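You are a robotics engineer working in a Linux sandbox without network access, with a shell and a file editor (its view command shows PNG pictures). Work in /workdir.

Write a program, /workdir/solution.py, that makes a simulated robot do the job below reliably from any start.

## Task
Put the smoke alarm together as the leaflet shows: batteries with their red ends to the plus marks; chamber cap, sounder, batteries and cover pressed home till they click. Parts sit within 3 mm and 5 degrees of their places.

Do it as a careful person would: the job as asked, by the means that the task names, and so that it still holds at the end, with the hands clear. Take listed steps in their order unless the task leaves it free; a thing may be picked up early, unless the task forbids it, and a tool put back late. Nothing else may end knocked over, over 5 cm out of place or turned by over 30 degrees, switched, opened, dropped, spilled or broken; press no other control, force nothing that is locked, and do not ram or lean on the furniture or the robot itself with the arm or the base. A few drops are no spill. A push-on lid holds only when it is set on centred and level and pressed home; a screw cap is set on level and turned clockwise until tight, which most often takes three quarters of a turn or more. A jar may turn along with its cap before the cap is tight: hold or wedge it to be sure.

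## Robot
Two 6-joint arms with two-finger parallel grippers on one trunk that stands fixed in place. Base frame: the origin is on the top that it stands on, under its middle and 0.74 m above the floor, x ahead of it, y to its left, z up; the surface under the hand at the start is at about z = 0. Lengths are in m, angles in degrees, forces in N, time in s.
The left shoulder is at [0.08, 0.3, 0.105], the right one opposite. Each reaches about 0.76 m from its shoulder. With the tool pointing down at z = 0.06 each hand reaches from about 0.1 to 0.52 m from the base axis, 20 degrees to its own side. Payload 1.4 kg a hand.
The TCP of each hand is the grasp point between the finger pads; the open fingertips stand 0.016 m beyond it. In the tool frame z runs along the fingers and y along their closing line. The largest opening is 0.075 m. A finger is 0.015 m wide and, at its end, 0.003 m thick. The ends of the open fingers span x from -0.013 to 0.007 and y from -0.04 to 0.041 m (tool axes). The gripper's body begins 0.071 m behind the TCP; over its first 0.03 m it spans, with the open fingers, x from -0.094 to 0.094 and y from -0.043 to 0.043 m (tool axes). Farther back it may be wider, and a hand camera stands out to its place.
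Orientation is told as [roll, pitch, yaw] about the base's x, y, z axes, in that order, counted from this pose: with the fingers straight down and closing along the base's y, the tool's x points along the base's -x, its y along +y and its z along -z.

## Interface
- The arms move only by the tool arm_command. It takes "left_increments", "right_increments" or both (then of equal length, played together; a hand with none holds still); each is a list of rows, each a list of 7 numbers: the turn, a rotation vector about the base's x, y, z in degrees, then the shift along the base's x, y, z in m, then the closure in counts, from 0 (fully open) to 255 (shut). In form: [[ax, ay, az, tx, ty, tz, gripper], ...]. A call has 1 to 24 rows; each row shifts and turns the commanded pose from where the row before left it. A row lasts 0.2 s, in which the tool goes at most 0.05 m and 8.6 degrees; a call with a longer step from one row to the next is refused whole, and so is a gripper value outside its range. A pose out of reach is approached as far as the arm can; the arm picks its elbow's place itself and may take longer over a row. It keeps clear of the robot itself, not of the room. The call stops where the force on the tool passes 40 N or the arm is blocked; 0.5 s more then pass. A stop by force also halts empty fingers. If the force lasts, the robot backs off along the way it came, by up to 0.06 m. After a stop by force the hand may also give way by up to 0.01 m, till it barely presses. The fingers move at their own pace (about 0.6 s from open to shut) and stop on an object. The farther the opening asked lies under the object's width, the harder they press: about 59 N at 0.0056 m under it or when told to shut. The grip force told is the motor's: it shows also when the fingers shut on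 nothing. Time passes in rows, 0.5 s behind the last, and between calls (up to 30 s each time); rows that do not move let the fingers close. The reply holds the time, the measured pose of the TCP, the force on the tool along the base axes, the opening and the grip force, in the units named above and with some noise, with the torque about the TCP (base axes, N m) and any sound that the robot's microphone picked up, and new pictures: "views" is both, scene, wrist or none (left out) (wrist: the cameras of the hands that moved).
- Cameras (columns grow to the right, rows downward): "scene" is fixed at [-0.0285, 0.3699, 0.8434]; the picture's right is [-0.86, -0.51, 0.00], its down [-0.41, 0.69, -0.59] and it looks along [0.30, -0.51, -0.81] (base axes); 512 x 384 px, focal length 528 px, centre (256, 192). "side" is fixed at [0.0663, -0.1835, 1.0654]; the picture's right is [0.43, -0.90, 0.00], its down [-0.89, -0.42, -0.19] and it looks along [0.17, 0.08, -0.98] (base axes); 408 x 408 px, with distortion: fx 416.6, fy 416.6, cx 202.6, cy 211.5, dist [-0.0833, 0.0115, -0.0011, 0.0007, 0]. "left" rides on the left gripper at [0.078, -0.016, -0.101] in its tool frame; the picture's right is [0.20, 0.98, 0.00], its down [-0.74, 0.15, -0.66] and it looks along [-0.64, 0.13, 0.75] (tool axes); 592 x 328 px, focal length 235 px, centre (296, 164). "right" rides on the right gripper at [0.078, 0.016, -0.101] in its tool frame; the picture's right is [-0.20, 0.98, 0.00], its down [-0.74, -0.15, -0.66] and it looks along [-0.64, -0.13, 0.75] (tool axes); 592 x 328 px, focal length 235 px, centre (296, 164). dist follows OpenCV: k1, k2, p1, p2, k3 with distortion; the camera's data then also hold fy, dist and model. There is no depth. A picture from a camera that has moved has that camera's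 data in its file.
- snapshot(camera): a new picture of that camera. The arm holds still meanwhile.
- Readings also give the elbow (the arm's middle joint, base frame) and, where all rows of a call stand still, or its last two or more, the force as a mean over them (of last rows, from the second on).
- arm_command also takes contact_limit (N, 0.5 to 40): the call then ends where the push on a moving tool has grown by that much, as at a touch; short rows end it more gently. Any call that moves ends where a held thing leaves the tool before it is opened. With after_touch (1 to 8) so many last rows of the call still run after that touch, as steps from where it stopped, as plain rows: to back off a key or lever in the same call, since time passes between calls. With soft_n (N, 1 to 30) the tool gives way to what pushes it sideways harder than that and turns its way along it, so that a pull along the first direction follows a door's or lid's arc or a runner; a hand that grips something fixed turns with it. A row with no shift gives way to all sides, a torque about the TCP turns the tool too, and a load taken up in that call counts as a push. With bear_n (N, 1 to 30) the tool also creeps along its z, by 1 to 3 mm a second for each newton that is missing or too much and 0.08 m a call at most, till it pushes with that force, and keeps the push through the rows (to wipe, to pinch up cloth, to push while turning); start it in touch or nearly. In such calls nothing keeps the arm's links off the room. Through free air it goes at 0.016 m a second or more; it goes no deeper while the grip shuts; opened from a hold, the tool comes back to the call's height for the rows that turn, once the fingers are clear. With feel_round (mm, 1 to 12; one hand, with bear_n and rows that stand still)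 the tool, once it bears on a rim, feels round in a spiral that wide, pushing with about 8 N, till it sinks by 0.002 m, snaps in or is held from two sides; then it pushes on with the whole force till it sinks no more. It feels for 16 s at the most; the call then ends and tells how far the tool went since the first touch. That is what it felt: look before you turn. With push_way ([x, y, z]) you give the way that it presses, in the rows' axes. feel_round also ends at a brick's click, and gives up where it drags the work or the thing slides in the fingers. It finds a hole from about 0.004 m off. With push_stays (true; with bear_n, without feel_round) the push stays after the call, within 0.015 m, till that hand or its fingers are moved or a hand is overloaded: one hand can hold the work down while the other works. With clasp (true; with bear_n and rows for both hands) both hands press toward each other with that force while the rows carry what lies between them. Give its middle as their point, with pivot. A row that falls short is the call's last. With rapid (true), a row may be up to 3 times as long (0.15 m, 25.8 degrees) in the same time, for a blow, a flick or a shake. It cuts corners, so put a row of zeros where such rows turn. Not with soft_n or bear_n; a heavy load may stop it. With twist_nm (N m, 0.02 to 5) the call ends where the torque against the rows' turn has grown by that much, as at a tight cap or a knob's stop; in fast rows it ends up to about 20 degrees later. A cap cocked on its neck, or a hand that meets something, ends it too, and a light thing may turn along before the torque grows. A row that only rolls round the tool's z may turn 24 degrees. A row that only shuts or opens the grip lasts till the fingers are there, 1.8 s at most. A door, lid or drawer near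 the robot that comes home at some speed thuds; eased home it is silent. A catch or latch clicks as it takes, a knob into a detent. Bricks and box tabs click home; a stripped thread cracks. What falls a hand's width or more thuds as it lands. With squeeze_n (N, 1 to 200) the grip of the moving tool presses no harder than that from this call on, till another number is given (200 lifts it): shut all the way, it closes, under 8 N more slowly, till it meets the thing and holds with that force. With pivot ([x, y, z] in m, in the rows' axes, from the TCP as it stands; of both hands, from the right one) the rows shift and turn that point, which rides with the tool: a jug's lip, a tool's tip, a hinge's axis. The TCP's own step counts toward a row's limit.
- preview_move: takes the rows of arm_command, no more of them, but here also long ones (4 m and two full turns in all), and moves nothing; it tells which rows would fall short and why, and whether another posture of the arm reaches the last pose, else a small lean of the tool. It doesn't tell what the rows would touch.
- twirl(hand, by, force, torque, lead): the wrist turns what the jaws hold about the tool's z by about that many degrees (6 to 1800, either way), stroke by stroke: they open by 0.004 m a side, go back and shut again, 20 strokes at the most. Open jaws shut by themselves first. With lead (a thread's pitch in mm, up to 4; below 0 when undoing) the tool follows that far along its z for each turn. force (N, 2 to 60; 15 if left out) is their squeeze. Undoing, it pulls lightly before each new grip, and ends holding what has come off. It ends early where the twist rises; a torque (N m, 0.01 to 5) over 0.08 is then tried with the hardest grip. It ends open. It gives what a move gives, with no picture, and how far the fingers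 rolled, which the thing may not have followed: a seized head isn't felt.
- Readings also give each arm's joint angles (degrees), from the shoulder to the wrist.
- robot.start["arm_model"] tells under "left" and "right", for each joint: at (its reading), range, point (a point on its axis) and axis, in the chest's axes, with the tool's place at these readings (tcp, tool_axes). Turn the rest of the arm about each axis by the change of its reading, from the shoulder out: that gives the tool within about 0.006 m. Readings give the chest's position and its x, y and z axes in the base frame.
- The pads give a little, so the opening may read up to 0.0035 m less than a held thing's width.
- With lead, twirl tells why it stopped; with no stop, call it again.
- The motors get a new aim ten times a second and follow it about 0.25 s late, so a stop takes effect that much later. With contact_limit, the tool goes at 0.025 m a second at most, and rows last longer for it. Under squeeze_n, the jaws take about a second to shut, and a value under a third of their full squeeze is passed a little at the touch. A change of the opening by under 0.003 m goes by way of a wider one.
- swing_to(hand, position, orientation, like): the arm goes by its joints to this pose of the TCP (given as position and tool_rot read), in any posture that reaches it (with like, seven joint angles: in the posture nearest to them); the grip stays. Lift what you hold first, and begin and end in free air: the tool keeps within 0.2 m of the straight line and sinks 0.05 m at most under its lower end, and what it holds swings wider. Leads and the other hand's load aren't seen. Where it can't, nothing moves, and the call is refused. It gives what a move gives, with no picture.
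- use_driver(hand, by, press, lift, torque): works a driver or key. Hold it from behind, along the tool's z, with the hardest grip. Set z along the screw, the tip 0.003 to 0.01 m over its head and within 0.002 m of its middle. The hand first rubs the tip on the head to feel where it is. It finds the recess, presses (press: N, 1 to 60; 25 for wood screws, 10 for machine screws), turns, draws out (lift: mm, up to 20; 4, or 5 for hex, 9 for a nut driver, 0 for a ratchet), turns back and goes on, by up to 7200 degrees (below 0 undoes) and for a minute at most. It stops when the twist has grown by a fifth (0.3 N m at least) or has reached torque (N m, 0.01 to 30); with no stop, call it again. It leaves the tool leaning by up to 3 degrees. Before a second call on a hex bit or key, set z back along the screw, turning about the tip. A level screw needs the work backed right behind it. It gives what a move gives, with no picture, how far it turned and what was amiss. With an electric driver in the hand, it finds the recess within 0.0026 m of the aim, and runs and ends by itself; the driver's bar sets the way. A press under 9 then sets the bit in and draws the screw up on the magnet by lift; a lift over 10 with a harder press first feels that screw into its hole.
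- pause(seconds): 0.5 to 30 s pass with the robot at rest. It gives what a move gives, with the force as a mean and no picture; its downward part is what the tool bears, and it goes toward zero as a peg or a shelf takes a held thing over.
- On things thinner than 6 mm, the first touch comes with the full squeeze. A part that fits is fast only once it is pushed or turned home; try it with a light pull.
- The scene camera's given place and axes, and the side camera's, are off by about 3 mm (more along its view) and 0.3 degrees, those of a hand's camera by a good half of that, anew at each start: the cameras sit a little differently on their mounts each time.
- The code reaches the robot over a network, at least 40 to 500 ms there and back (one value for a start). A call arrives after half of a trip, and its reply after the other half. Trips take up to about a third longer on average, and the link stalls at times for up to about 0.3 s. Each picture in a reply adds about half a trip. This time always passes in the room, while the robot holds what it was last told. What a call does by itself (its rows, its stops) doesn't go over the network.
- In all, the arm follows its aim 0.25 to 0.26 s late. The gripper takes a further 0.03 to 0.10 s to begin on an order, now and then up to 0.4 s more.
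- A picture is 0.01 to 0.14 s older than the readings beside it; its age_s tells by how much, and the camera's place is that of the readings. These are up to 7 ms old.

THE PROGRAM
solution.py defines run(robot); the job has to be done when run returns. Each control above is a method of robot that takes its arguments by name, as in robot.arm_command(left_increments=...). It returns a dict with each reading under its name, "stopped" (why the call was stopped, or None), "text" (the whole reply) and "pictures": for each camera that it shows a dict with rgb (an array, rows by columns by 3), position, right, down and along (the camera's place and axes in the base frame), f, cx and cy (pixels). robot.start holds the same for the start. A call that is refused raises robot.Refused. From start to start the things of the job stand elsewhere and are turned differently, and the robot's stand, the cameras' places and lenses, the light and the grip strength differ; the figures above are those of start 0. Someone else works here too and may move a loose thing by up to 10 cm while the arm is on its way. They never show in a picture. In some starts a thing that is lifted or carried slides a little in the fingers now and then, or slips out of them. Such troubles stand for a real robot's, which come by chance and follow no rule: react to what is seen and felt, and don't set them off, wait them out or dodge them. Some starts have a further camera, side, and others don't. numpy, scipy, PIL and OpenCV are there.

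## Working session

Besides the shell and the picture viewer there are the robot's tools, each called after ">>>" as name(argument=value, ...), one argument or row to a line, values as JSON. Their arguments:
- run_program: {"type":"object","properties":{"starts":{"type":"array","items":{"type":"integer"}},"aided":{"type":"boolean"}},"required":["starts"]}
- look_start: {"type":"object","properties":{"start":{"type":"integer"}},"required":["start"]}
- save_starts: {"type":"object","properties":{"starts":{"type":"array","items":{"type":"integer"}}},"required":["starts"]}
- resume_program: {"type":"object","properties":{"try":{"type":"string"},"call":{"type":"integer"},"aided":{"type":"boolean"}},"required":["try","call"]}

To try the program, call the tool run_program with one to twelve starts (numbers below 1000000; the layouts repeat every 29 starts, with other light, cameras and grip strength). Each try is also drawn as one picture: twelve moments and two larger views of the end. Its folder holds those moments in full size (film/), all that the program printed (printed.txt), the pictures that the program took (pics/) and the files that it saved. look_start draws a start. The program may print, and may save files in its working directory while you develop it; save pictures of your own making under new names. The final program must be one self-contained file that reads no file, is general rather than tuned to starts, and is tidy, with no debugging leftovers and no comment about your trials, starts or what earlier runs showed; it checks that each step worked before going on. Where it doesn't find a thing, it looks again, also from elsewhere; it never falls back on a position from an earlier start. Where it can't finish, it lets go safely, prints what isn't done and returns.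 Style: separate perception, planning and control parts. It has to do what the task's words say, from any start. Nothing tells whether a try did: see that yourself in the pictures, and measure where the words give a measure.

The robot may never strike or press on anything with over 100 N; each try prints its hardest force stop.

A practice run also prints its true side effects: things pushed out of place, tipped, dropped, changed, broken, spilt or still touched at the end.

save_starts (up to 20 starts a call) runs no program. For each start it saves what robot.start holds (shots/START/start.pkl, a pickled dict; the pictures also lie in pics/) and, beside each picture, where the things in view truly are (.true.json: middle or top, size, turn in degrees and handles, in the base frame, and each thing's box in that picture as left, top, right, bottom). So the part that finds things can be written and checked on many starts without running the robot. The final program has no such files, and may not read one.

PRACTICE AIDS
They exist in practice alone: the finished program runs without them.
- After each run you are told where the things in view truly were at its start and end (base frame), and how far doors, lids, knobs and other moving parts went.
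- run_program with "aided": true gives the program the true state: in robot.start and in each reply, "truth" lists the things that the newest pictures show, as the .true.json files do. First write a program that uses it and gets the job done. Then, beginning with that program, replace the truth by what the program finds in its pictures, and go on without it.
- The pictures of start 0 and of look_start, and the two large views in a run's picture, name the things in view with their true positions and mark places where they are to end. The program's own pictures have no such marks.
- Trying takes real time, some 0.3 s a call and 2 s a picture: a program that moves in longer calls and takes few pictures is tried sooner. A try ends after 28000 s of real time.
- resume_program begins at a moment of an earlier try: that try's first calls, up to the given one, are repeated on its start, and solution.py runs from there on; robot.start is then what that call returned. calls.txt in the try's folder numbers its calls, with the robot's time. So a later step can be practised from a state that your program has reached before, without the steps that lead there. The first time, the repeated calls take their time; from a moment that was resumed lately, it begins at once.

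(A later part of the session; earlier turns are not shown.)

>>> run_program(
  starts=[4,10],
  aided=true,
)

```text
start 4: the program ran to its end; ended at 37 s after 16 calls; force stops 0; side effects: none; picture: runs/014_start4/film.png
truly, at the start (base frame, m): circuit board middle [0.48, 0.015, 0.013], turned 166.0 degrees; insect screen middle [0.144, -0.084, 0.005], turned -27.0 degrees; red test plunger middle [0.457, -0.073, 0.022], turned 55.0 degrees; chamber cap middle [0.343, 0.083, 0.006], turned -125.0 degrees; sounder middle [0.328, 0.151, 0.008], turned -165.0 degrees; blue battery middle [0.282, -0.044, 0.007], turned 102.0 degrees; blue battery middle [0.126, -0.156, 0.007], turned 21.0 degrees; alarm cover middle [0.379, -0.525, 0.027], turned -91.0 degrees; battery rest middle [0.265, -0.375, 0.006], turned -90.0 degrees; leaflet middle [0.618, -0.268, 0.133], turned -90.0 degrees
truly, at the end (base frame, m): circuit board middle [0.48, 0.015, 0.013], turned 166.0 degrees; insect screen middle [0.144, -0.084, 0.005], turned -27.0 degrees; red test plunger middle [0.457, -0.073, 0.022], turned 55.0 degrees; chamber cap middle [0.343, 0.083, 0.006], turned -125.0 degrees; sounder middle [0.328, 0.151, 0.008], turned -165.0 degrees; blue battery middle [0.282, -0.044, 0.007], turned 102.0 degrees; blue battery middle [0.126, -0.156, 0.007], turned 21.0 degrees; alarm cover middle [0.379, -0.525, 0.027], turned -91.0 degrees; leaflet middle [0.618, -0.268, 0.133], turned -90.0 degrees; battery rest middle [0.265, -0.375, 0.006], turned -90.0 degrees

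start 10: the program ran to its end; ended at 294 s after 201 calls; force stops 0; side effects: none; picture: runs/014_start10/film.png
truly, at the start (base frame, m): circuit board middle [0.218, 0.448, 0.013], turned 26.0 degrees; insect screen middle [0.279, 0.357, 0.005], turned 91.0 degrees; red test plunger middle [0.44, 0.423, 0.022], turned 62.0 degrees; chamber cap middle [0.416, 0.351, 0.006], turned -22.0 degrees; sounder middle [0.435, 0.262, 0.008], turned 80.0 degrees; blue battery middle [0.176, 0.334, 0.007], turned 135.0 degrees; blue battery middle [0.136, 0.03, 0.007], turned -4.0 degrees; alarm cover middle [0.318, -0.146, 0.027], turned 178.0 degrees; leaflet middle [0.577, 0.119, 0.133], turned -93.0 degrees; battery rest middle [0.265, 0.025, 0.006], turned -90.0 degrees; white pizza box lid flap middle [0.21, -0.682, 0.002], turned to 0.0 degrees (shut 90.0, open 0.0)
truly, at the end (base frame, m): circuit board middle [0.321, 0.21, 0.043], turned -89.0 degrees; insect screen middle [0.313, 0.185, 0.052], turned -33.0 degrees; red test plunger middle [0.321, 0.21, 0.058], turned -27.0 degrees; chamber cap middle [0.3, 0.193, 0.051], turned -117.0 degrees; sounder middle [0.32, 0.242, 0.04], turned 74.0 degrees; blue battery middle [0.176, 0.334, 0.007], turned 135.0 degrees; blue battery middle [0.136, 0.03, 0.007], turned -4.0 degrees; alarm cover middle [0.318, -0.146, 0.027], turned 178.0 degrees; battery rest middle [0.265, 0.025, 0.006], turned -90.0 degrees; leaflet middle [0.577, 0.119, 0.133], turned -93.0 degrees; white pizza box lid flap middle [0.21, -0.682, 0.002], turned to 0.0 degrees (shut 90.0, open 0.0)
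truly, parts that move: white pizza box lid flap turns from 90 (shut) to 0 (open) degrees: 0 at the start, 0 to 0 on the way, 0 at the end
```

```bash
cd /workdir; cat runs/014_start4/dev.txt | cut -c1-170
```

```text
   ! 3 snapshot None ['taken']
   ! 4 snapshot None ['taken']
right cal [  0.57  -0.59   1.46  -7.86   1.35  -2.48 -21.22   1.44   6.57  -0.41  -0.19] [-2.66 -0.52  2.25 -0.15  0.06  0.03] 13
===== circuit board
16 look circuit board [-15.47  -7.85  -8.72  -0.1    0.04  -0.01] 0.29 
Traceback (most recent call last):
  File "solution.py", line 12, in run
    say('=====',st[0].name);job.install(*st)
                            ~~~~~~~~~~~^^^^^
  File "/workdir/src/f_job.py", line 188, in install
    self.pick(plan)
    ~~~~~~~~~^^^^^^
  File "/workdir/src/f_job.py", line 91, in pick
    self.close_look(arm, item, 12)
    ~~~~~~~~~~~~~~~^^^^^^^^^^^^^^^
  File "/workdir/src/f_job.py", line 83, in close_look
    raise Setback("the %s is not where it was" % item.thing.name)
a_geometry.Setback: the circuit board is not where it was
```

```bash
cd /workdir; wc -l src/*.py *.py; cat runs/014_start10/dev.txt
```

```text
  244 src/a_geometry.py
  229 src/b_things.py
  282 src/c_perception.py
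  244 src/d_planning.py
  162 src/e_control.py
  189 src/f_job.py
    4 src/notes.py
   63 armlib.py
   13 ba0.py
   26 ba1.py
   27 ba2.py
   15 cal0.py
   20 cal1.py
   42 devrun.py
   61 dv.py
   25 fing.py
   35 kin0.py
   28 pb.py
   14 solution.py
   19 t.py
   14 t2.py
   20 tools.py
  130 vis0.py
 1906 total
   ! 3 snapshot None ['taken']
   ! 4 snapshot None ['taken']
left cal [ 0.37 -0.09  0.71  3.06  0.44 -0.81 13.09  6.25 -0.09  0.62 -0.2 ] [-1.6  -0.48  2.5   0.01  0.04  0.04] 14
===== circuit board
17 look circuit board [-2.15  9.5   3.83  0.28 -0.02 -0.47] 0.96 
19 look circuit board [-0.23  1.02 -0.43  0.29 -0.03  0.01] 0.95 
21 look circuit board [-0.34 -0.45  0.22  0.31 -0.03 -0.12] 0.96 
24  hold [-0.12  1.05 -0.27 -0.19 -0.56  0.14] 0.92 at [25.7  23.27 28.05] open 28.6
26  bearings [1.26 0.4  1.41 0.31 0.01 0.15]
26  hold [-0.07 -0.01  0.2   0.02  0.07 -0.06] 0.87 at [25.62 23.26 28.25] open 28.6
28  bearings [ 0.14 -0.37 -0.34  0.02  0.03 -0.1 ]
28  hold [-0.09 -0.01  0.16  0.03  0.04 -0.06] 0.86 at [25.6  23.26 28.21] open 28.6
36    lower [-0.13 -0.13 -0.08] [ 0.4  -0.12  5.31] F [0.1 1.  0.3]
37    lower [-0.13 -0.27 -0.18] [ 0.22 -0.31  2.18] F [0.3 0.  0.7]
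38    lower [ 0.14  0.45 -0.08] [-0.29  0.4   0.49] F [-1.4  1.5  0.9]
39    lower [-0.06  0.09 -0.18] [ 0.05 -0.75  0.62] F [ 1.8 -0.6  2.8]
40    lower [ 0.01  0.02 -0.18] [-0.02 -0.3  -0.04] F [ 2.5 -0.6  5.9]
41  bearings [-0.14 -0.09  0.43  0.01  0.01 -0.01]
41  hold [-0.16  0.05  0.36  0.05  0.15 -0.08] 0.84 at [25.53 23.31 28.41] open 28.6
42    press 4 [ 0.01  0.17 -0.09] [-0.2  -0.11 -0.06] F [-2.3  1.4  3.9]
44  bearings [ 0.1  -0.03 -0.22 -0.01  0.02 -0.  ]
44  hold [-0.16  0.05  0.34  0.06  0.09 -0.08] 0.83 at [25.53 23.31 28.39] open 28.6
44    seated [ 0.07  0.12 -0.2 ] [-0.19 -0.3   0.45] F [-0.4 -0.2  1.1]
47  bearings [ 0.14  0.19 -0.74 -0.3  -0.14 -0.06]
47 look circuit board [-0.02 -0.06 -0.   -0.19  0.06 -0.08] 0.86 true [ 2.4 -6.  43. ] yaw -90.0 tilt 0
===== insect screen
50 look insect screen [-0.17 13.2  -7.91  0.    0.    0.  ] 0.51 
52 look insect screen [-1.29 -1.17  4.44  0.02 -0.01 -0.  ] 0.51 
54 look insect screen [ 0.07  0.35  0.38  0.01 -0.    0.  ] 0.54 
63  hold [ 0.04 -0.11 -0.1   0.04 -0.21 -0.  ] 0.47 at [ 2.71  0.06 21.27] open 36.2
65  bearings [-0.11  0.59  0.55  0.1   0.04  0.19]
65  hold [ 0.84  0.22 -0.46  0.02 -0.15  0.  ] 0.47 at [ 3.55  0.28 20.81] open 36.2
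67  bearings [-0.38 -0.11  0.43 -0.02  0.12 -0.01]
67  hold [ 0.24 -0.19 -0.17  0.02 -0.14 -0.  ] 0.47 at [ 2.96 -0.13 21.1 ] open 36.2
75    lower [ 0.05  0.15 -0.06] [-0.98  0.1  18.19] F [0.  0.2 0.9]
76    lower [-0.01  0.07  0.14] [-0.29 -0.01 16.37] F [ 1.  -0.7  3.8]
77    lower [-0.01  0.07  0.14] [-0.28 -0.3  16.16] F [ 0.6 -1.3  5.2]
78    lower [-0.01  0.06  0.14] [-0.67 -0.67 15.86] F [ 0.9 -0.4  6. ]
79  bearings [ 0.1  -0.46  0.22  0.09 -0.15 -0.18]
79  hold [ 0.86  0.13 -0.44  0.03 -0.35 -0.  ] 0.44 at [ 3.57  0.19 20.83] open 36.2
80    press 4 [ 0.01 -0.01  0.16] [ 0.12 -0.09 15.9 ] F [-1.9  1.1  4.3]
82  bearings [-0.6  -0.   -0.64 -0.    0.01 -0.01]
82  hold [ 0.88  0.23 -0.44  0.04 -0.32 -0.  ] 0.45 at [ 3.59  0.29 20.83] open 36.2
82    seated [ 0.08 -0.08 -0.05] [-0.51 -1.02 16.14] F [ 0.4 -0.4  1.7]
85  bearings [ 0.52 -0.28 -0.63 -0.02  0.08 -0.03]
85 look insect screen [0. 0. 0. 0. 0. 0.] 0.00 true [ -2.5 -33.   53. ] yaw -9.0 tilt 39
===== chamber cap
88 look chamber cap [-1.39  6.13  4.98 -0.01 -0.01 -0.  ] 0.85 
90 look chamber cap [-0.03  1.17 -1.39 -0.02  0.   -0.  ] 0.91 
92 look chamber cap [ 0.1   0.17 -0.2  -0.    0.   -0.  ] 0.80 
100  hold [-0.02  0.45 -0.14 -0.03 -0.56 -0.  ] 0.73 at [ 3.22  0.58 20.43] open 35.8
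102  bearings [0.44 1.08 0.1  0.08 0.21 0.3 ]
102  hold [-0.01 -0.07 -0.04 -0.   -0.26  0.  ] 0.92 at [ 3.21  0.51 20.39] open 35.8
104  bearings [ 0.05 -0.25  0.48  0.03 -0.09 -0.05]
104  hold [ 0.03 -0.07 -0.09  0.01 -0.13  0.  ] 0.92 at [ 3.25  0.51 20.34] open 35.8
112    lower [ 0.44  0.32 -0.21] [-2.5   1.24 13.18] F [-0.4  1.4  5.9]
113    lower [ 0.54  0.27 -0.11] [-2.49  1.57 13.29] F [1.2 0.2 6.5]
114  bearings [-0.35  0.71  0.87 -0.08  0.1  -0.18]
114  hold [ 0.07 -0.1  -0.15  0.01 -0.4   0.  ] 0.90 at [ 3.29  0.48 20.28] open 35.8
115    press 4 [ 0.59  0.41 -0.39] [-2.96  2.33 14.1 ] F [-2.4  1.9  3.6]
116    press 8 [ 0.63  0.5  -0.39] [-3.11  2.75 13.44] F [-2.3  1.8  7.5]
117    press 12 [ 0.69  0.58 -0.19] [-3.35  2.86 12.77] F [-1.8  1.9 10.4]
118    press 16 [ 0.92  0.57 -0.19] [-3.04  3.26 12.42] F [-2.3  2.4 10.1]
119    press 20 [ 1.04  0.61 -0.29] [-3.16  4.11 11.57] F [-0.4  0.6 28.6]
120    press 24 [ 0.95  0.43 -0.19] [-3.11  3.7  11.  ] F [ 2.2 -0.7 37. ]
122  bearings [-0.06 -0.64 -0.65  0.03 -0.15  0.08]
122  hold [-0.08 -0.05 -0.19 -0.03 -0.4  -0.  ] 0.90 at [ 3.14  0.53 20.25] open 35.8
122    seated [ 1.29  0.22 -0.31] [-3.73  3.58 13.08] F [0.3 0.  5.7]
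125  bearings [ 0.23 -0.5  -0.86  0.01 -0.11 -0.06]
125 look chamber cap [-0.62  1.01 -1.4  -0.12  0.08  0.  ] 0.27 true [ -1.5 -34.   66. ] yaw -106.0 tilt 2
===== sounder
128 look sounder [ 0.44  6.48  1.16 -0.   -0.03 -0.  ] 0.99 
130 look sounder [-1.16  0.77  0.43  0.01 -0.03  0.  ] 0.96 
132 look sounder [-0.25 -0.2   0.14  0.03 -0.06  0.  ] 0.96 
141  hold [ 0.01  0.59 -0.43 -0.03 -0.47  0.  ] 0.98 at [ 1.73  0.47 18.73] open 28.8
143  bearings [-0.68 -0.33 -0.74 -0.29  0.38  0.15]
143  hold [ 0.2  -0.04 -0.15 -0.    0.3   0.  ] 0.96 at [ 1.92  0.44 18.59] open 28.8
145  bearings [-0.37 -0.88  0.01  0.05  0.04 -0.15]
145  hold [ 0.2  -0.04 -0.3  -0.03 -0.07  0.  ] 1.00 at [ 1.93  0.43 18.43] open 28.8
153    lower [-0.09 -0.26 -0.1 ] [ 0.17 -0.78  3.78] F [-0.3 -0.8  1.3]
   ! 154 arm_command None ['heard: snap']
154    lower [0.08 0.42 0.  ] [-0.52  0.28  0.39] F [-0.5  0.3  1. ]
155    lower [-0.07 -0.16 -0.  ] [-0.23  0.5   0.44] F [ 1.5 -1.8  3.2]
156    lower [-0.1  -0.26 -0.3 ] [-0.89 -0.72 -0.2 ] F [0.2 1.  5. ]
157  bearings [ 0.56  0.84  0.7  -0.04 -0.15  0.21]
157  hold [-0.02  0.01 -0.04 -0.03 -0.11  0.  ] 0.91 at [ 1.71  0.48 18.69] open 28.8
158    press 4 [-0.11 -0.31 -0.1 ] [-0.3  -0.16  0.33] F [-3.   1.   3.3]
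159    press 8 [ 0.02 -0.24 -0.08] [-0.62 -0.28  0.06] F [-2.1  2.2  7. ]
160    press 12 [ 0.02 -0.24 -0.08] [-0.63 -0.08 -0.54] F [-1.2  1.1 10.4]
161    press 16 [ 0.04 -0.15 -0.08] [-0.87 -0.16 -0.91] F [-2.   2.3 14.9]
162    press 20 [ 0.19  0.02 -0.06] [-1.13  0.1  -1.45] F [-2.2  1.7 18.3]
163    press 24 [ 0.12  0.14 -0.08] [-1.37 -0.21 -2.03] F [-0.7  2.4 24. ]
165  bearings [ 0.02  0.33 -0.32  0.05  0.03  0.  ]
165  hold [-0.02  0.02 -0.03 -0.02 -0.03  0.  ] 0.93 at [ 1.71  0.49 18.7 ] open 28.8
165    seated [ 0.09 -0.12 -0.08] [-0.23  0.06  0.46] F [0.4 0.3 3.5]
168  bearings [-0.91 -0.86 -0.32  0.29  0.02 -0.16]
168 look sounder [-0.45  0.23  1.33  0.4   0.01 -0.  ] 0.96 true [ 2.4 27.  40. ] yaw 74.0 tilt 0
===== plunger
171 look plunger [-1.1   8.53  0.49  0.17  0.07 -0.  ] 0.96 
173 look plunger [ 0.67  0.54 -0.69  0.13 -0.   -0.  ] 0.98 
175 look plunger [-0.08 -1.84  0.8   0.11  0.02 -0.  ] 0.98 
183  hold [-0.08  0.36 -0.09  0.06  0.13 -0.  ] 0.96 at [ 3.04  0.91 36.68] open 14.3
185  bearings [-0.6   0.72  0.14 -0.18 -0.66 -0.09]
185  hold [ 0.36 -0.16 -0.01  0.   -0.16  0.  ] 0.92 at [ 3.4   0.75 36.68] open 14.3
187  bearings [ 0.02 -0.56  0.46  0.01 -0.14 -0.16]
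187  hold [ 0.28 -0.18 -0.17 -0.03  0.53 -0.  ] 0.92 at [ 3.32  0.73 36.51] open 14.3
191    lower [-0.04  0.03  0.16] [-0.31  0.08  8.77] F [ 1.1 -1.   1.7]
192    lower [-0.04  0.03  0.16] [-0.31  0.1   7.77] F [ 0.5 -0.8  3.3]
193    lower [-0.04  0.03  0.16] [-0.12  0.19  7.57] F [ 2.2 -1.   5.3]
194    lower [-0.13  0.01  0.07] [-0.18 -0.83  7.53] F [2.8 0.2 5.6]
195  bearings [-0.02  1.2   0.69 -0.25  0.09 -0.18]
195  hold [-0.01 -0.14 -0.07 -0.   -0.05 -0.  ] 0.92 at [ 3.02  0.78 36.61] open 14.3
196    press 4 [-0.05  0.08 -0.23] [-0.58 -0.2   7.77] F [-2.2  3.   3. ]
198  bearings [ 0.64  0.4  -0.45  0.04  0.13  0.17]
198  hold [ 0.05 -0.08 -0.11  0.01  0.17 -0.  ] 1.00 at [ 3.09  0.83 36.57] open 14.3
198    seated [ 0.01  0.11 -0.05] [0.12 0.53 8.3 ] F [ 0.  -0.2  2.1]
201  bearings [-0.17 -0.95 -0.21  0.06 -0.07  0.03]
201 look plunger [ 0.9   0.45 -0.74 -0.16 -0.64  0.  ] 0.95 true [ 3.4 -5.  58. ] yaw -27.0 tilt 0
===== battery
Traceback (most recent call last):
  File "solution.py", line 12, in run
    say('=====',st[0].name);job.install(*st)
                            ~~~~~~~~~~~^^^^^
  File "/workdir/src/f_job.py", line 183, in install
    relay = plan_relay(self.bench, arm, item, seat)
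  File "/workdir/src/d_planning.py", line 244, in plan_relay
    raise Setback("the %s is out of reach" % item.thing.name)
a_geometry.Setback: the battery is out of reach
```

```bash
cd /workdir; cat src/a_geometry.py src/b_things.py
```

```text
"""Assembles the smoke alarm with two arms and their wrist cameras.

Lengths are in mm and angles in degrees. Poses are 4 x 4 matrices.
"""
from functools import cached_property

import cv2
import numpy as np
from scipy.optimize import least_squares
from scipy.spatial import ConvexHull
from scipy.spatial.transform import Rotation

inv = np.linalg.inv
norm = np.linalg.norm
X, Y, Z = 0, 1, 2


class Setback(Exception):
    """A step did not work out."""


# =============================================================================
# Geometry
# =============================================================================

def pose(rotation=np.eye(3), position=(0, 0, 0)):
    rotation, position = np.asarray(rotation), np.asarray(position)
    T = np.zeros(np.broadcast_shapes(rotation.shape[:-2], position.shape[:-1]) + (4, 4))
    T[..., :3, :3], T[..., :3, 3], T[..., 3, 3] = rotation, position, 1
    return T


def shift(x=0, y=0, z=0):
    return pose(position=np.stack(np.broadcast_arrays(x, y, z), -1))


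def turn(axis, angle):
    c, s = np.cos(np.radians(angle)), np.sin(np.radians(angle))
    T = np.zeros(np.shape(angle) + (4, 4)) + np.eye(4)
    i, j = (axis + 1) % 3, (axis + 2) % 3
    T[..., i, i], T[..., i, j], T[..., j, i], T[..., j, j] = c, -s, s, c
    return T


def standing(x, y, yaw=0, z=0):
    return shift(x, y, z) @ turn(Z, yaw)


def apply(T, points):
    points = np.asarray(points, float)
    moved = np.atleast_2d(points) @ np.swapaxes(T[..., :3, :3], -1, -2) + T[..., None, :3, 3]
    return moved[..., 0, :] if points.ndim == 1 else moved


def nudged(T, step):
    """T shifted by step[:3] and turned about its own origin by step[3:], in outer axes."""
    step = np.asarray(step, float)
    spin = Rotation.from_rotvec(step[..., 3:], degrees=True).as_matrix()
    return pose(spin @ T[..., :3, :3], T[..., :3, 3] + step[..., :3])


def gap(A, B):
    """The step that nudges A into B."""
    spin = Rotation.from_matrix(B[..., :3, :3] @ np.swapaxes(A[..., :3, :3], -1, -2))
    return np.concatenate([B[..., :3, 3] - A[..., :3, 3], spin.as_rotvec(degrees=True)], -1)


def heading(vector):
    return np.degrees(np.arctan2(vector[..., 1], vector[..., 0]))


def angle_between(a, b):
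    return np.degrees(np.arccos(np.clip(a @ b / norm(a) / norm(b), -1, 1)))


def wrapped(angle):
    return (angle + 180) % 360 - 180


class Solid:
    """A convex body with a colour."""

    def __init__(self, corners, colour=None, planes=None):
        self.corners, self.colour = np.asarray(corners, float), colour
        if planes is None:
            planes = np.unique(ConvexHull(self.corners).equations.round(5), axis=0)
        self.planes = planes

    def at(self, T):
        return Solid(apply(T, self.corners), self.colour, self.planes @ inv(T))

    def clearance(self, points):
        """How far the points lie outside; never more than the true distance."""
        return (points @ self.planes[:, :3].T + self.planes[:, 3]).max(-1)

    def entry(self, eye, points, margin=0.0):
        """The share of the way from the eye to each point at which the body begins, or inf."""
        start = self.planes[:, :3] @ eye + self.planes[:, 3] - margin
        slope = (points - eye) @ self.planes[:, :3].T + 1e-9
        crossing = -start / slope
        enter = np.where(slope < 0, crossing, 0).max(-1)
        leave = np.where(slope > 0, crossing, np.inf).min(-1)
        return np.where(enter < leave, np.maximum(enter, 0), np.inf)


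def block(xs, ys, zs, colour=None):
    return Solid([(x, y, z) for x in xs for y in ys for z in zs], colour)


def ring_points(radius, z, count, x=0.0, y=0.0):
    a = (np.arange(count) + 0.5) * 2 * np.pi / count
    return np.c_[x + radius * np.cos(a), y + radius * np.sin(a), np.full(count, z)]


def drum(radius, zs, colour=None, x=0.0, y=0.0):
    return Solid(np.vstack([ring_points(radius, z, 24, x, y) for z in zs]), colour)


def placed(solids, T):
    return [solid.at(T) for solid in solids]


def hidden(eye, points, solids, margin):
    covered = np.zeros(len(points), bool)
    for solid in solids:
        covered |= solid.entry(eye, points, margin) < 1
    return covered


# =============================================================================
# The robot
# =============================================================================

SIDES = {"left": -1, "right": 1}
DOWN = turn(Y, 180)
UPPER_ARM, FOREARM, WRIST_DROP = 264.0, (245.0, 0.0, 60.0), 74.0
TCP_OFFSET = (44.0, 0.0, 166.2)
JOINT_LOW = np.array([-148, -88, 2, -88, 2, -118.0])
JOINT_HIGH = np.array([173, 118, 175, 88, 178, 118.0])
OPENING = 75.0
FINGERTIP = 16.0


def shoulder(side):
    return np.array([60.0, -300.0 * side, 105.0])


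def link_poses(side, joints):
    """Poses of the upper arm, forearm, wrist, wrist centre and tool."""
    q = np.moveaxis(np.asarray(joints, float), -1, 0)
    upper = shift(*shoulder(side)) @ turn(Z, side * q[0]) @ shift(20) @ turn(Y, q[1])
    fore = upper @ shift(z=UPPER_ARM) @ turn(Y, q[2] - 90)
    wrist = fore @ shift(*FOREARM) @ turn(Y, q[3] - 90)
    centre = wrist @ shift(z=-WRIST_DROP) @ turn(X, -side * (q[4] - 90))
    tool = centre @ turn(Z, -side * q[5]) @ DOWN @ shift(*TCP_OFFSET)
    return upper, fore, wrist, centre, tool


def forward(side, joints):
    return link_poses(side, joints)[-1]


def inverse(side, tool):
    """Joint angles for tool poses, elbow up; the elbow's is nan where they are too far."""
    centre = apply(tool, -np.array(TCP_OFFSET)) - shoulder(side)
    swing = heading(centre)
    R = turn(Z, -swing) @ tool @ DOWN
    pitch = np.arctan2(R[..., 0, 2], R[..., 2, 2])
    roll = np.degrees(np.arcsin(np.clip(-R[..., 1, 2], -1, 1)))
    spin = np.degrees(np.arctan2(R[..., 1, 0], R[..., 1, 1]))
    out = np.hypot(centre[..., 0], centre[..., 1]) - 20 + WRIST_DROP * np.sin(pitch)
    up = centre[..., 2] + WRIST_DROP * np.cos(pitch)
    fore = norm(FOREARM)
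    cosine = (out ** 2 + up ** 2 - UPPER_ARM ** 2 - fore ** 2) / (2 * UPPER_ARM * fore)
    bend = np.arccos(np.where(np.abs(cosine) < 0.999, cosine, np.nan))
    lift = np.degrees(np.arctan2(out, up)
                      - np.arctan2(fore * np.sin(bend), UPPER_ARM + fore * np.cos(bend)))
    elbow = np.degrees(bend + np.arctan2(FOREARM[2], FOREARM[0]))
    return np.stack([side * swing, lift, elbow, np.degrees(pitch) + 180 - lift - elbow,
                     90 - side * roll, -side * spin], -1)


def joint_room(joints):
    """The least angle that is left to a joint's limit or to the stretched elbow."""
    room = np.minimum(joints - JOINT_LOW, JOINT_HIGH - joints)
    room[..., 2] -= 20
    return np.nan_to_num(room.min(-1), nan=-99.0)


def jacobian(side, joints):
    """Step of the tool for one degree of each joint, in columns."""
    return gap(forward(side, joints), forward(side, joints + 0.01 * np.eye(6))).T / 0.01


def nominal_mount(side):
    """The wrist camera's pose in the tool frame."""
    mount = shift(77.8, 15.7, -101.0) @ turn(Z, 101.7) @ turn(X, -41.07)
    return np.diag([1, side, 1, 1]) @ mount @ np.diag([side, 1, 1, 1])


# A finger's corners: x, z and the thickness outward from its pad.
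FINGER = np.array([(x, y, z) for x, z, thick in (
    (7, 16, 2), (0, 16, 2), (8.5, -9, 5), (-21, -7, 5), (8.5, -57, 24), (-46, -36, 12), (8.5, -66, 25), (-50, -66, 25))
    for y in (0, thick)])
FINGERS = {k: [Solid(corners * (1, k, 1)) for corners in (FINGER[:8], FINGER[4:])] for k in (-1, 1)}
PALM = block((-94, 14), (-62, 62), (-100, -59))


def hand_solids(opening):
    return [PALM] + [solid.at(shift(y=k * opening / 2)) for k in FINGERS for solid in FINGERS[k]]


def arm_balls(side, opening):
    """Balls (x, y, z, radius) that cover each link of link_poses, in its own frame."""
    fingers = [(x, k * (opening / 2 + y), z, radius) for k in (-1, 1) for x, y, z, radius in (
        (5, 1.5, 14, 2), (1, 1.5, 14, 2), (5, 2, 6, 3), (-5, 2, 6, 3), (4, 2, -3, 4), (-12, 2, -3, 4), (3, 4, -16, 6),
        (-10, 4, -16, 6), (-22, 4, -16, 6), (0, 7, -32, 10), (-28, 6, -32, 10), (-4, 12, -56, 15), (-40, 12, -56, 15))]
    palm = [(x, y, -85, 26) for x in (-8, -70) for y in (-40, 0, 40)]
    camera = [(82, 16 * side, -112, 30), (40, 8 * side, -110, 25)]
    return [np.array(balls, float) for balls in (
        [(0, 0, z, 48) for z in (0, 66, 132, 198, 264)],
        [(0, 0, 0, 45), (60, 0, 55, 42), (120, 0, 60, 38), (180, 0, 60, 38), (245, 0, 60, 45)],
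        [(30, 0, -25, 40), (75, 0, -70, 40), (30, 0, -74, 38)],
        [(0, 0, 0, 40), (0, 0, -45, 38)],
        fingers + palm + camera)]


def body_balls(side, joints, opening, load=np.zeros((0, 4))):
    """Centres, radii and link numbers of the balls that cover an arm and its load."""
    groups = arm_balls(side, opening)
    groups[-1] = np.vstack([groups[-1], load])
    centres = [apply(T, balls[:, :3]) for T, balls in zip(link_poses(side, joints), groups)]
    links = np.repeat(np.arange(len(groups)), [len(balls) for balls in groups])
    return np.concatenate(centres, -2), np.vstack(groups)[:, 3], links


def arm_solids(side, joints, opening):
    """Convex bodies round the links of an arm, to tell what it hides."""
    centres, radii, links = body_balls(side, joints, opening)
    spokes = np.array([(x, y, z) for x in (-1, 0, 1) for y in (-1, 0, 1) for z in (-1, 0, 1) if x or y or z])
    shells = centres[:, None] + radii[:, None, None] * spokes / norm(spokes, axis=1)[:, None]
    groups = [links == 0, links == 1, (links == 2) | (links == 3), (links == 4) & (radii > 20)]
    return ([Solid(shells[group].reshape(-1, 3)) for group in groups]
            + placed(hand_solids(opening), forward(side, joints)))
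from a_geometry import *  # BUILD-DROP


# =============================================================================
# What the things look like
# =============================================================================
# An outline is an array with one row for each sample of an edge: its point, the
# edge's direction, a direction across it, and weights on red, green and blue that
# grow that way (all zero where any change of colour will do).

ANY, LIGHTER, GREENER, REDDER, BLUER, WOODIER = (
    (0, 0, 0), (0, 1, 0), (-0.7, 1, -0.3), (1, -1, 0), (0, 0, 1), (0.7, 0.3, -1))


def samples(points, along, across, change):
    return np.hstack(np.broadcast_arrays(points, along, across, change)).astype(float)


def line(start, end, across, count, change=ANY, spare=0.12):
    start, way = np.array(start, float), np.subtract(end, start)
    points = start + way * np.linspace(spare, 1 - spare, count)[:, None]
    return samples(points, way / norm(way), across, change)


def rectangle(x, y, half_x, half_y, z, count, change=ANY, spare=0.12):
    """Its colour change is the one met going outward."""
    corners = [(x + a * half_x, y + b * half_y, z) for a, b in ((1, -1), (1, 1), (-1, 1), (-1, -1))]
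    ways = ((1, 0, 0), (0, 1, 0), (-1, 0, 0), (0, -1, 0))
    return np.vstack([line(corners[k], corners[(k + 1) % 4], ways[k], count, change, spare)
                      for k in range(4)])


def circle(radius, z, count, change=ANY, x=0.0, y=0.0):
    """Its colour change is the one met going outward."""
    out = ring_points(1, 0, count)
    return samples(out * radius + (x, y, z), np.cross((0, 0, 1), out), out, change)


def facing(outline, eye):
    return ((eye - outline[:, :3]) * outline[:, 6:9]).sum(1) > 0


def near(outline, eye):
    return outline[facing(outline, eye)]


def far(outline, eye):
    return outline[~facing(outline, eye)]


def flanks(radius, zs, eye, count, change=ANY, x=0.0, y=0.0):
    """The two lines along which an upright cylinder stands out from what lies behind it."""
    way = eye - (x, y, 0)
    spread = np.degrees(np.arccos(min(1, radius / norm(way[:2]))))
    outs = [turn(Z, heading(way) + k * spread)[:3, X] for k in (-1, 1)]
    return np.vstack([line(*[out * radius + (x, y, z) for z in zs], out, count, change) for out in outs])


def silhouette(radius, zs, eye, count, change=ANY, x=0.0, y=0.0):
    return np.vstack([near(circle(radius, zs[0], count, change, x, y), eye),
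                      far(circle(radius, zs[1], count, change, x, y), eye),
                      flanks(radius, zs, eye, int((zs[1] - zs[0]) / 3), change, x, y)])


def moved(outline, T):
    R = T[:3, :3].T
    return np.hstack([apply(T, outline[:, :3]), outline[:, 3:6] @ R, outline[:, 6:9] @ R, outline[:, 9:]])


def less(change):
    return -np.array(change)


class Thing:
    """A rigid thing: its coloured solids and its outline as seen from an eye in its own frame."""

    def __init__(self, name, solids, outline=None):
        self.name, self.solids, self.outline = name, solids, outline


def fingers_outline(eye):
    edges = []
    for k in (-1, 1):
        for start, end, across, count in (
                ((8.5, 1.4, 11.1), (8.5, 4.9, -8), (0, k, 0), 12), ((8.5, 5, -12), (8.4, 21, -50), (0, k, 0), 12),
                ((8.5, 0.6, 11.1), (8.5, 2.4, 11.1), (0, 0, 1), 4), ((-4.6, -1, 10), (-20.1, -0.7, -7), (-1, 0, 0), 8),
                ((-21.9, -0.4, -9), (-45.8, 1.2, -36), (-1, 0, 0), 8)):
            edges.append(line(*(np.array([start, end]) + (0, OPENING / 2, 0)) * (1, k, 1), across, count))
    return np.vstack(edges)


OPEN_FINGERS = Thing("fingers", [], fingers_outline)

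# The base: origin on the table under the middle of the white dish, plus marks toward -y.
BOARD_HALF, BOARD_TOP, FLOOR, RIM, BAY_X = (87.5, 109.5), 18.0, 27.7, 30.8, 44.0
PINS = ((-15, -12), (15, 46))


def base_outline(eye):
    rim = circle(66.9, RIM, 90, less(BLUER))
    steepness = ((rim[:, :3] - eye) * rim[:, 6:9]).sum(1) / (eye[Z] - RIM)
    edges = [far(rectangle(0, 0, *BOARD_HALF, BOARD_TOP, 36, less(WOODIER), 0.04), eye),
             near(rectangle(0, 0, *BOARD_HALF, 0.4, 16, less(WOODIER), 0.04), eye),
             rim[steepness > 0.45], circle(71.2, 19.9, 90, WOODIER)]
    for x in (-BAY_X, BAY_X):
        strip = np.vstack([rectangle(x, -10, 5.8, 6, FLOOR, 5, LIGHTER), rectangle(x, 5, 5.8, 9, FLOOR, 7, LIGHTER)])
        plus = rectangle(np.copysign(38.27, x), -36.45, 5.3, 5.3, FLOOR, 5, LIGHTER)
        edges += [strip[strip[:, 6] != 0], plus, line((x - 6, -3.1, FLOOR), (x + 6, -3.1, FLOOR), (0, -1, 0), 5, REDDER)]
    return np.vstack(edges)


BASE = Thing("base", [block((-87.5, 87.5), (-109.5, 109.5), (0, BOARD_TOP), "wood"),
                      drum(69, (BOARD_TOP, FLOOR - 0.2), "white")]
             + [block((x - 10, x + 10), (y - 3, y + 3), (FLOOR, 40)) for x in (-BAY_X, BAY_X) for y in (-17.6, 17.6)]
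             + [block((x - 6, x + 6), (y - 2, y + 2), (FLOOR, 45)) for x in (-BAY_X, BAY_X) for y in (-26.5, 26.5)]
             + [block((x - 6, x + 6), (-15, 15), (FLOOR - 1, FLOOR)) for x in (-BAY_X, BAY_X)]
             + [drum(2.4, (FLOOR, 40), x=x, y=y) for x, y in PINS], base_outline)


class Part(Thing):
    """A part of the alarm, with its origin under its middle, and how it is handled.

    grip: where the fingertips go; width: its width there; yaws: the ways the tool may face,
    or None for a round part; lead_in: how far over its seat it first meets something;
    force: how hard it is pressed home.
    """

    def __init__(self, name, solids, outline, grip, width, lead_in, force, clicks=False, yaws=None):
        super().__init__(name, solids, outline)
        self.grip, self.width, self.lead_in, self.force, self.clicks = grip, width, lead_in, force, clicks
        self.round = yaws is None
        self.yaws = np.arange(0, 360, 15) if self.round else np.array(yaws)
        corners = np.vstack([solid.corners for solid in solids])
        self.height, self.radius = corners[:, Z].max(), norm(corners[:, :2], axis=1).max()


CHAMBER_Y, POST_Y = -32.0, 32.0
CHIPS = ((-16, 14.45, 3.5), (-15, 1.45, 4.5), (14, 8.45, 5.5), (15, -4.55, 2.5))


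def circuit_outline(eye):
    return np.vstack([far(rectangle(0, 0, 21, 53, 2, 22, less(GREENER), 0.05), eye),
                      near(rectangle(0, 0, 21, 53, 1.5, 22, less(GREENER), 0.05), eye),
                      *[circle(3.05, 2, 10, GREENER, x, y) for x, y in PINS],
                      circle(12.3, 26, 36, LIGHTER, y=CHAMBER_Y), far(circle(15.5, 24, 30, y=CHAMBER_Y), eye),
                      near(circle(18.7, 2, 30, GREENER, y=CHAMBER_Y), eye),
                      far(rectangle(0, 0, 7.05, 7.05, 6.2, 4, GREENER), eye),
                      far(circle(4.9, 6.8, 16, less(REDDER), y=POST_Y), eye)]
                     + [rectangle(x, y, 2, half, 3.1, 2, GREENER, 0.3) for x, y, half in CHIPS])


CIRCUIT = Part("circuit board",
               [block((-21, 21), (-53, 53), (0, 2), "green"), drum(15.5, (2, 24), "dark", y=CHAMBER_Y),
                drum(13.5, (24, 26), "dark", y=CHAMBER_Y), drum(18.7, (2, 4), "dark", y=CHAMBER_Y),
                block((-7, 7), (-7, 7), (2, 6.2)), drum(3.5, (6, 17)), drum(4.9, (2, 7), y=POST_Y)],
               circuit_outline, grip=(0, CHAMBER_Y, 12), width=31, lead_in=9, force=6,
               yaws=np.r_[np.arange(45, 136, 15), np.arange(-135, -44, 15)])


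def screen_outline(eye):
    return np.vstack([silhouette(18.85, (0, 8.3), eye, 50), near(circle(15.9, 8.7, 40), eye), far(circle(15.95, 0, 40), eye)])


SCREEN = Part("insect screen", [drum(18.9, (0, 8), "dark"), drum(18.9, (8, 8.6), "white"), drum(15.5, (8, 8.7))],
              screen_outline, grip=(0, 0, 2), width=38, lead_in=22, force=5)

CAP = Part("chamber cap", [drum(18.8, (0, 10.7), "dark"), drum(17.5, (10, 12), "dark")],
           lambda eye: silhouette(18.8, (0, 10.65), eye, 60), grip=(0, 0, 3.5), width=38, lead_in=10, force=26, clicks=True)

SOUNDER = Part("sounder", [drum(15, (0, 15), "cream"), drum(14, (15, 16), "cream"), drum(3.9, (15, 16.1))],
               lambda eye: np.vstack([silhouette(15.05, (0, 14.95), eye, 50), circle(3.87, 16.15, 20, BLUER)]),
               grip=(0, 0, 4), width=30, lead_in=6, force=26, clicks=True)

PLUNGER = Part("plunger", [drum(8, (0, 41), "red"), drum(6.3, (41, 43), "red")],
               lambda eye: silhouette(8, (0, 41), eye, 30, less(REDDER)), grip=(0, 0, 22), width=16, lead_in=11, force=4)

# A battery lies along its y, with the red end toward -y.
CELL_AXES = shift(z=7.3) @ turn(X, 90)


def battery_outline(eye):
    eye = apply(inv(CELL_AXES), eye)
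    ends = [(11.8, (1, 0, -1), near), (23.75, less(REDDER), near), (-23.75, (-1, 0, 1), near if eye[Z] > -24 else far)]
    edges = [flanks(7.3, (-23, 11), eye, 14, less(BLUER)), flanks(7.3, (12, 23), eye, 4, less(REDDER))]
    for z, change, seen in ends + [(23.75, (1, 0, -1), far)] * int(eye[Z] > 24):
        edges.append(seen(circle(7.3, z, 24, change), eye))
        edges[-1][:, 6:9] = (0, 0, 1)
    return moved(np.vstack(edges), CELL_AXES)


BATTERY = Part("battery", placed([drum(7.3, (-23.75, 11.8), "blue"), drum(7.3, (11.8, 23.75), "red")], CELL_AXES),
               battery_outline, grip=(0, 0, 2.5), width=14.5, lead_in=15, force=26, clicks=True, yaws=(-90, 90))


def cover_outline(eye):
    top = circle(71, 37.8, 100, less(BLUER))
    return np.vstack([top if norm(eye[:2]) < 90 else far(top, eye),
                      far(circle(26.9, 52.2, 50, less(LIGHTER)), eye), near(circle(9.05, 54, 24, LIGHTER), eye)])


COVER = Part("cover", [drum(71, (0, 30)), drum(71, (30, 37.8), "white"), drum(69, (37, 40), "white"),
                       drum(26.9, (40, 52), "white"), drum(25, (52, 53.9), "white"), drum(9, (53, 54))],
             cover_outline, grip=(0, 0, 42), width=54, lead_in=14, force=30, clicks=True)

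# The steps of the leaflet: each part, and its seat on the base or on the circuit board.
STEPS = ((CIRCUIT, BASE, (0, 0, 31)), (SCREEN, CIRCUIT, (0, CHAMBER_Y, 4)), (CAP, CIRCUIT, (0, CHAMBER_Y, 16)),
         (SOUNDER, CIRCUIT, (0, POST_Y, 2)), (PLUNGER, CIRCUIT, (0, 0, 6.2)),
         (BATTERY, BASE, (BAY_X, 1, 29)), (BATTERY, BASE, (-BAY_X, 1, 29)), (COVER, BASE, (0, 0, 20)))

# The leaflet stands on an easel that faces its -x.
EASEL = ((-97, 0), (25, 267), (97, 0))


def leaflet_outline(eye):
    (front, _), (ridge, top), _ = EASEL
    return np.vstack([line((front, -210, 0), (front, 210, 0), (1, 0, 2), 40, LIGHTER, 0.02),
                      line((ridge, -210, top), (ridge, 210, top), (1, 0, 2), 20)]
                     + [line((front, y, 0), (ridge, y, top), (0, y / 210, 0), 24, spare=0.02) for y in (-210, 210)])


LEAFLET = Thing("leaflet", [Solid([(x, y, z) for y in (-210, 210) for x, z in EASEL], "no table")], leaflet_outline)

BATTERY_REST = Thing("battery rest", [block((-34, 34), (-35, 35), (0, 6), "dark"), block((-25, 25), (-28, 28), (6, 11), "dark")])

# The surroundings in the frame of the base, and the robot's fixed parts in its own.
ANY_EASEL = Solid([(x, y, z) for y in (-370, 370) for x, z in ((105, 0), (220, 267), (425, 267), (425, 0))])
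WALLS = [block((425, 900), (-2000, 2000), (0, 2000)), block((-2000, 2000), (610, 900), (0, 2000))]
ROBOT_FEET = [drum(50, (0, 60)), Solid(np.vstack([ring_points(30, 60, 8), ring_points(40, 600, 8, x=-220)]))] + [
    solid for y in (-300, 300) for solid in (drum(42, (0, 110), x=60, y=y), block((24, 96), (y - 100, y + 100), (0, 6)))]
```

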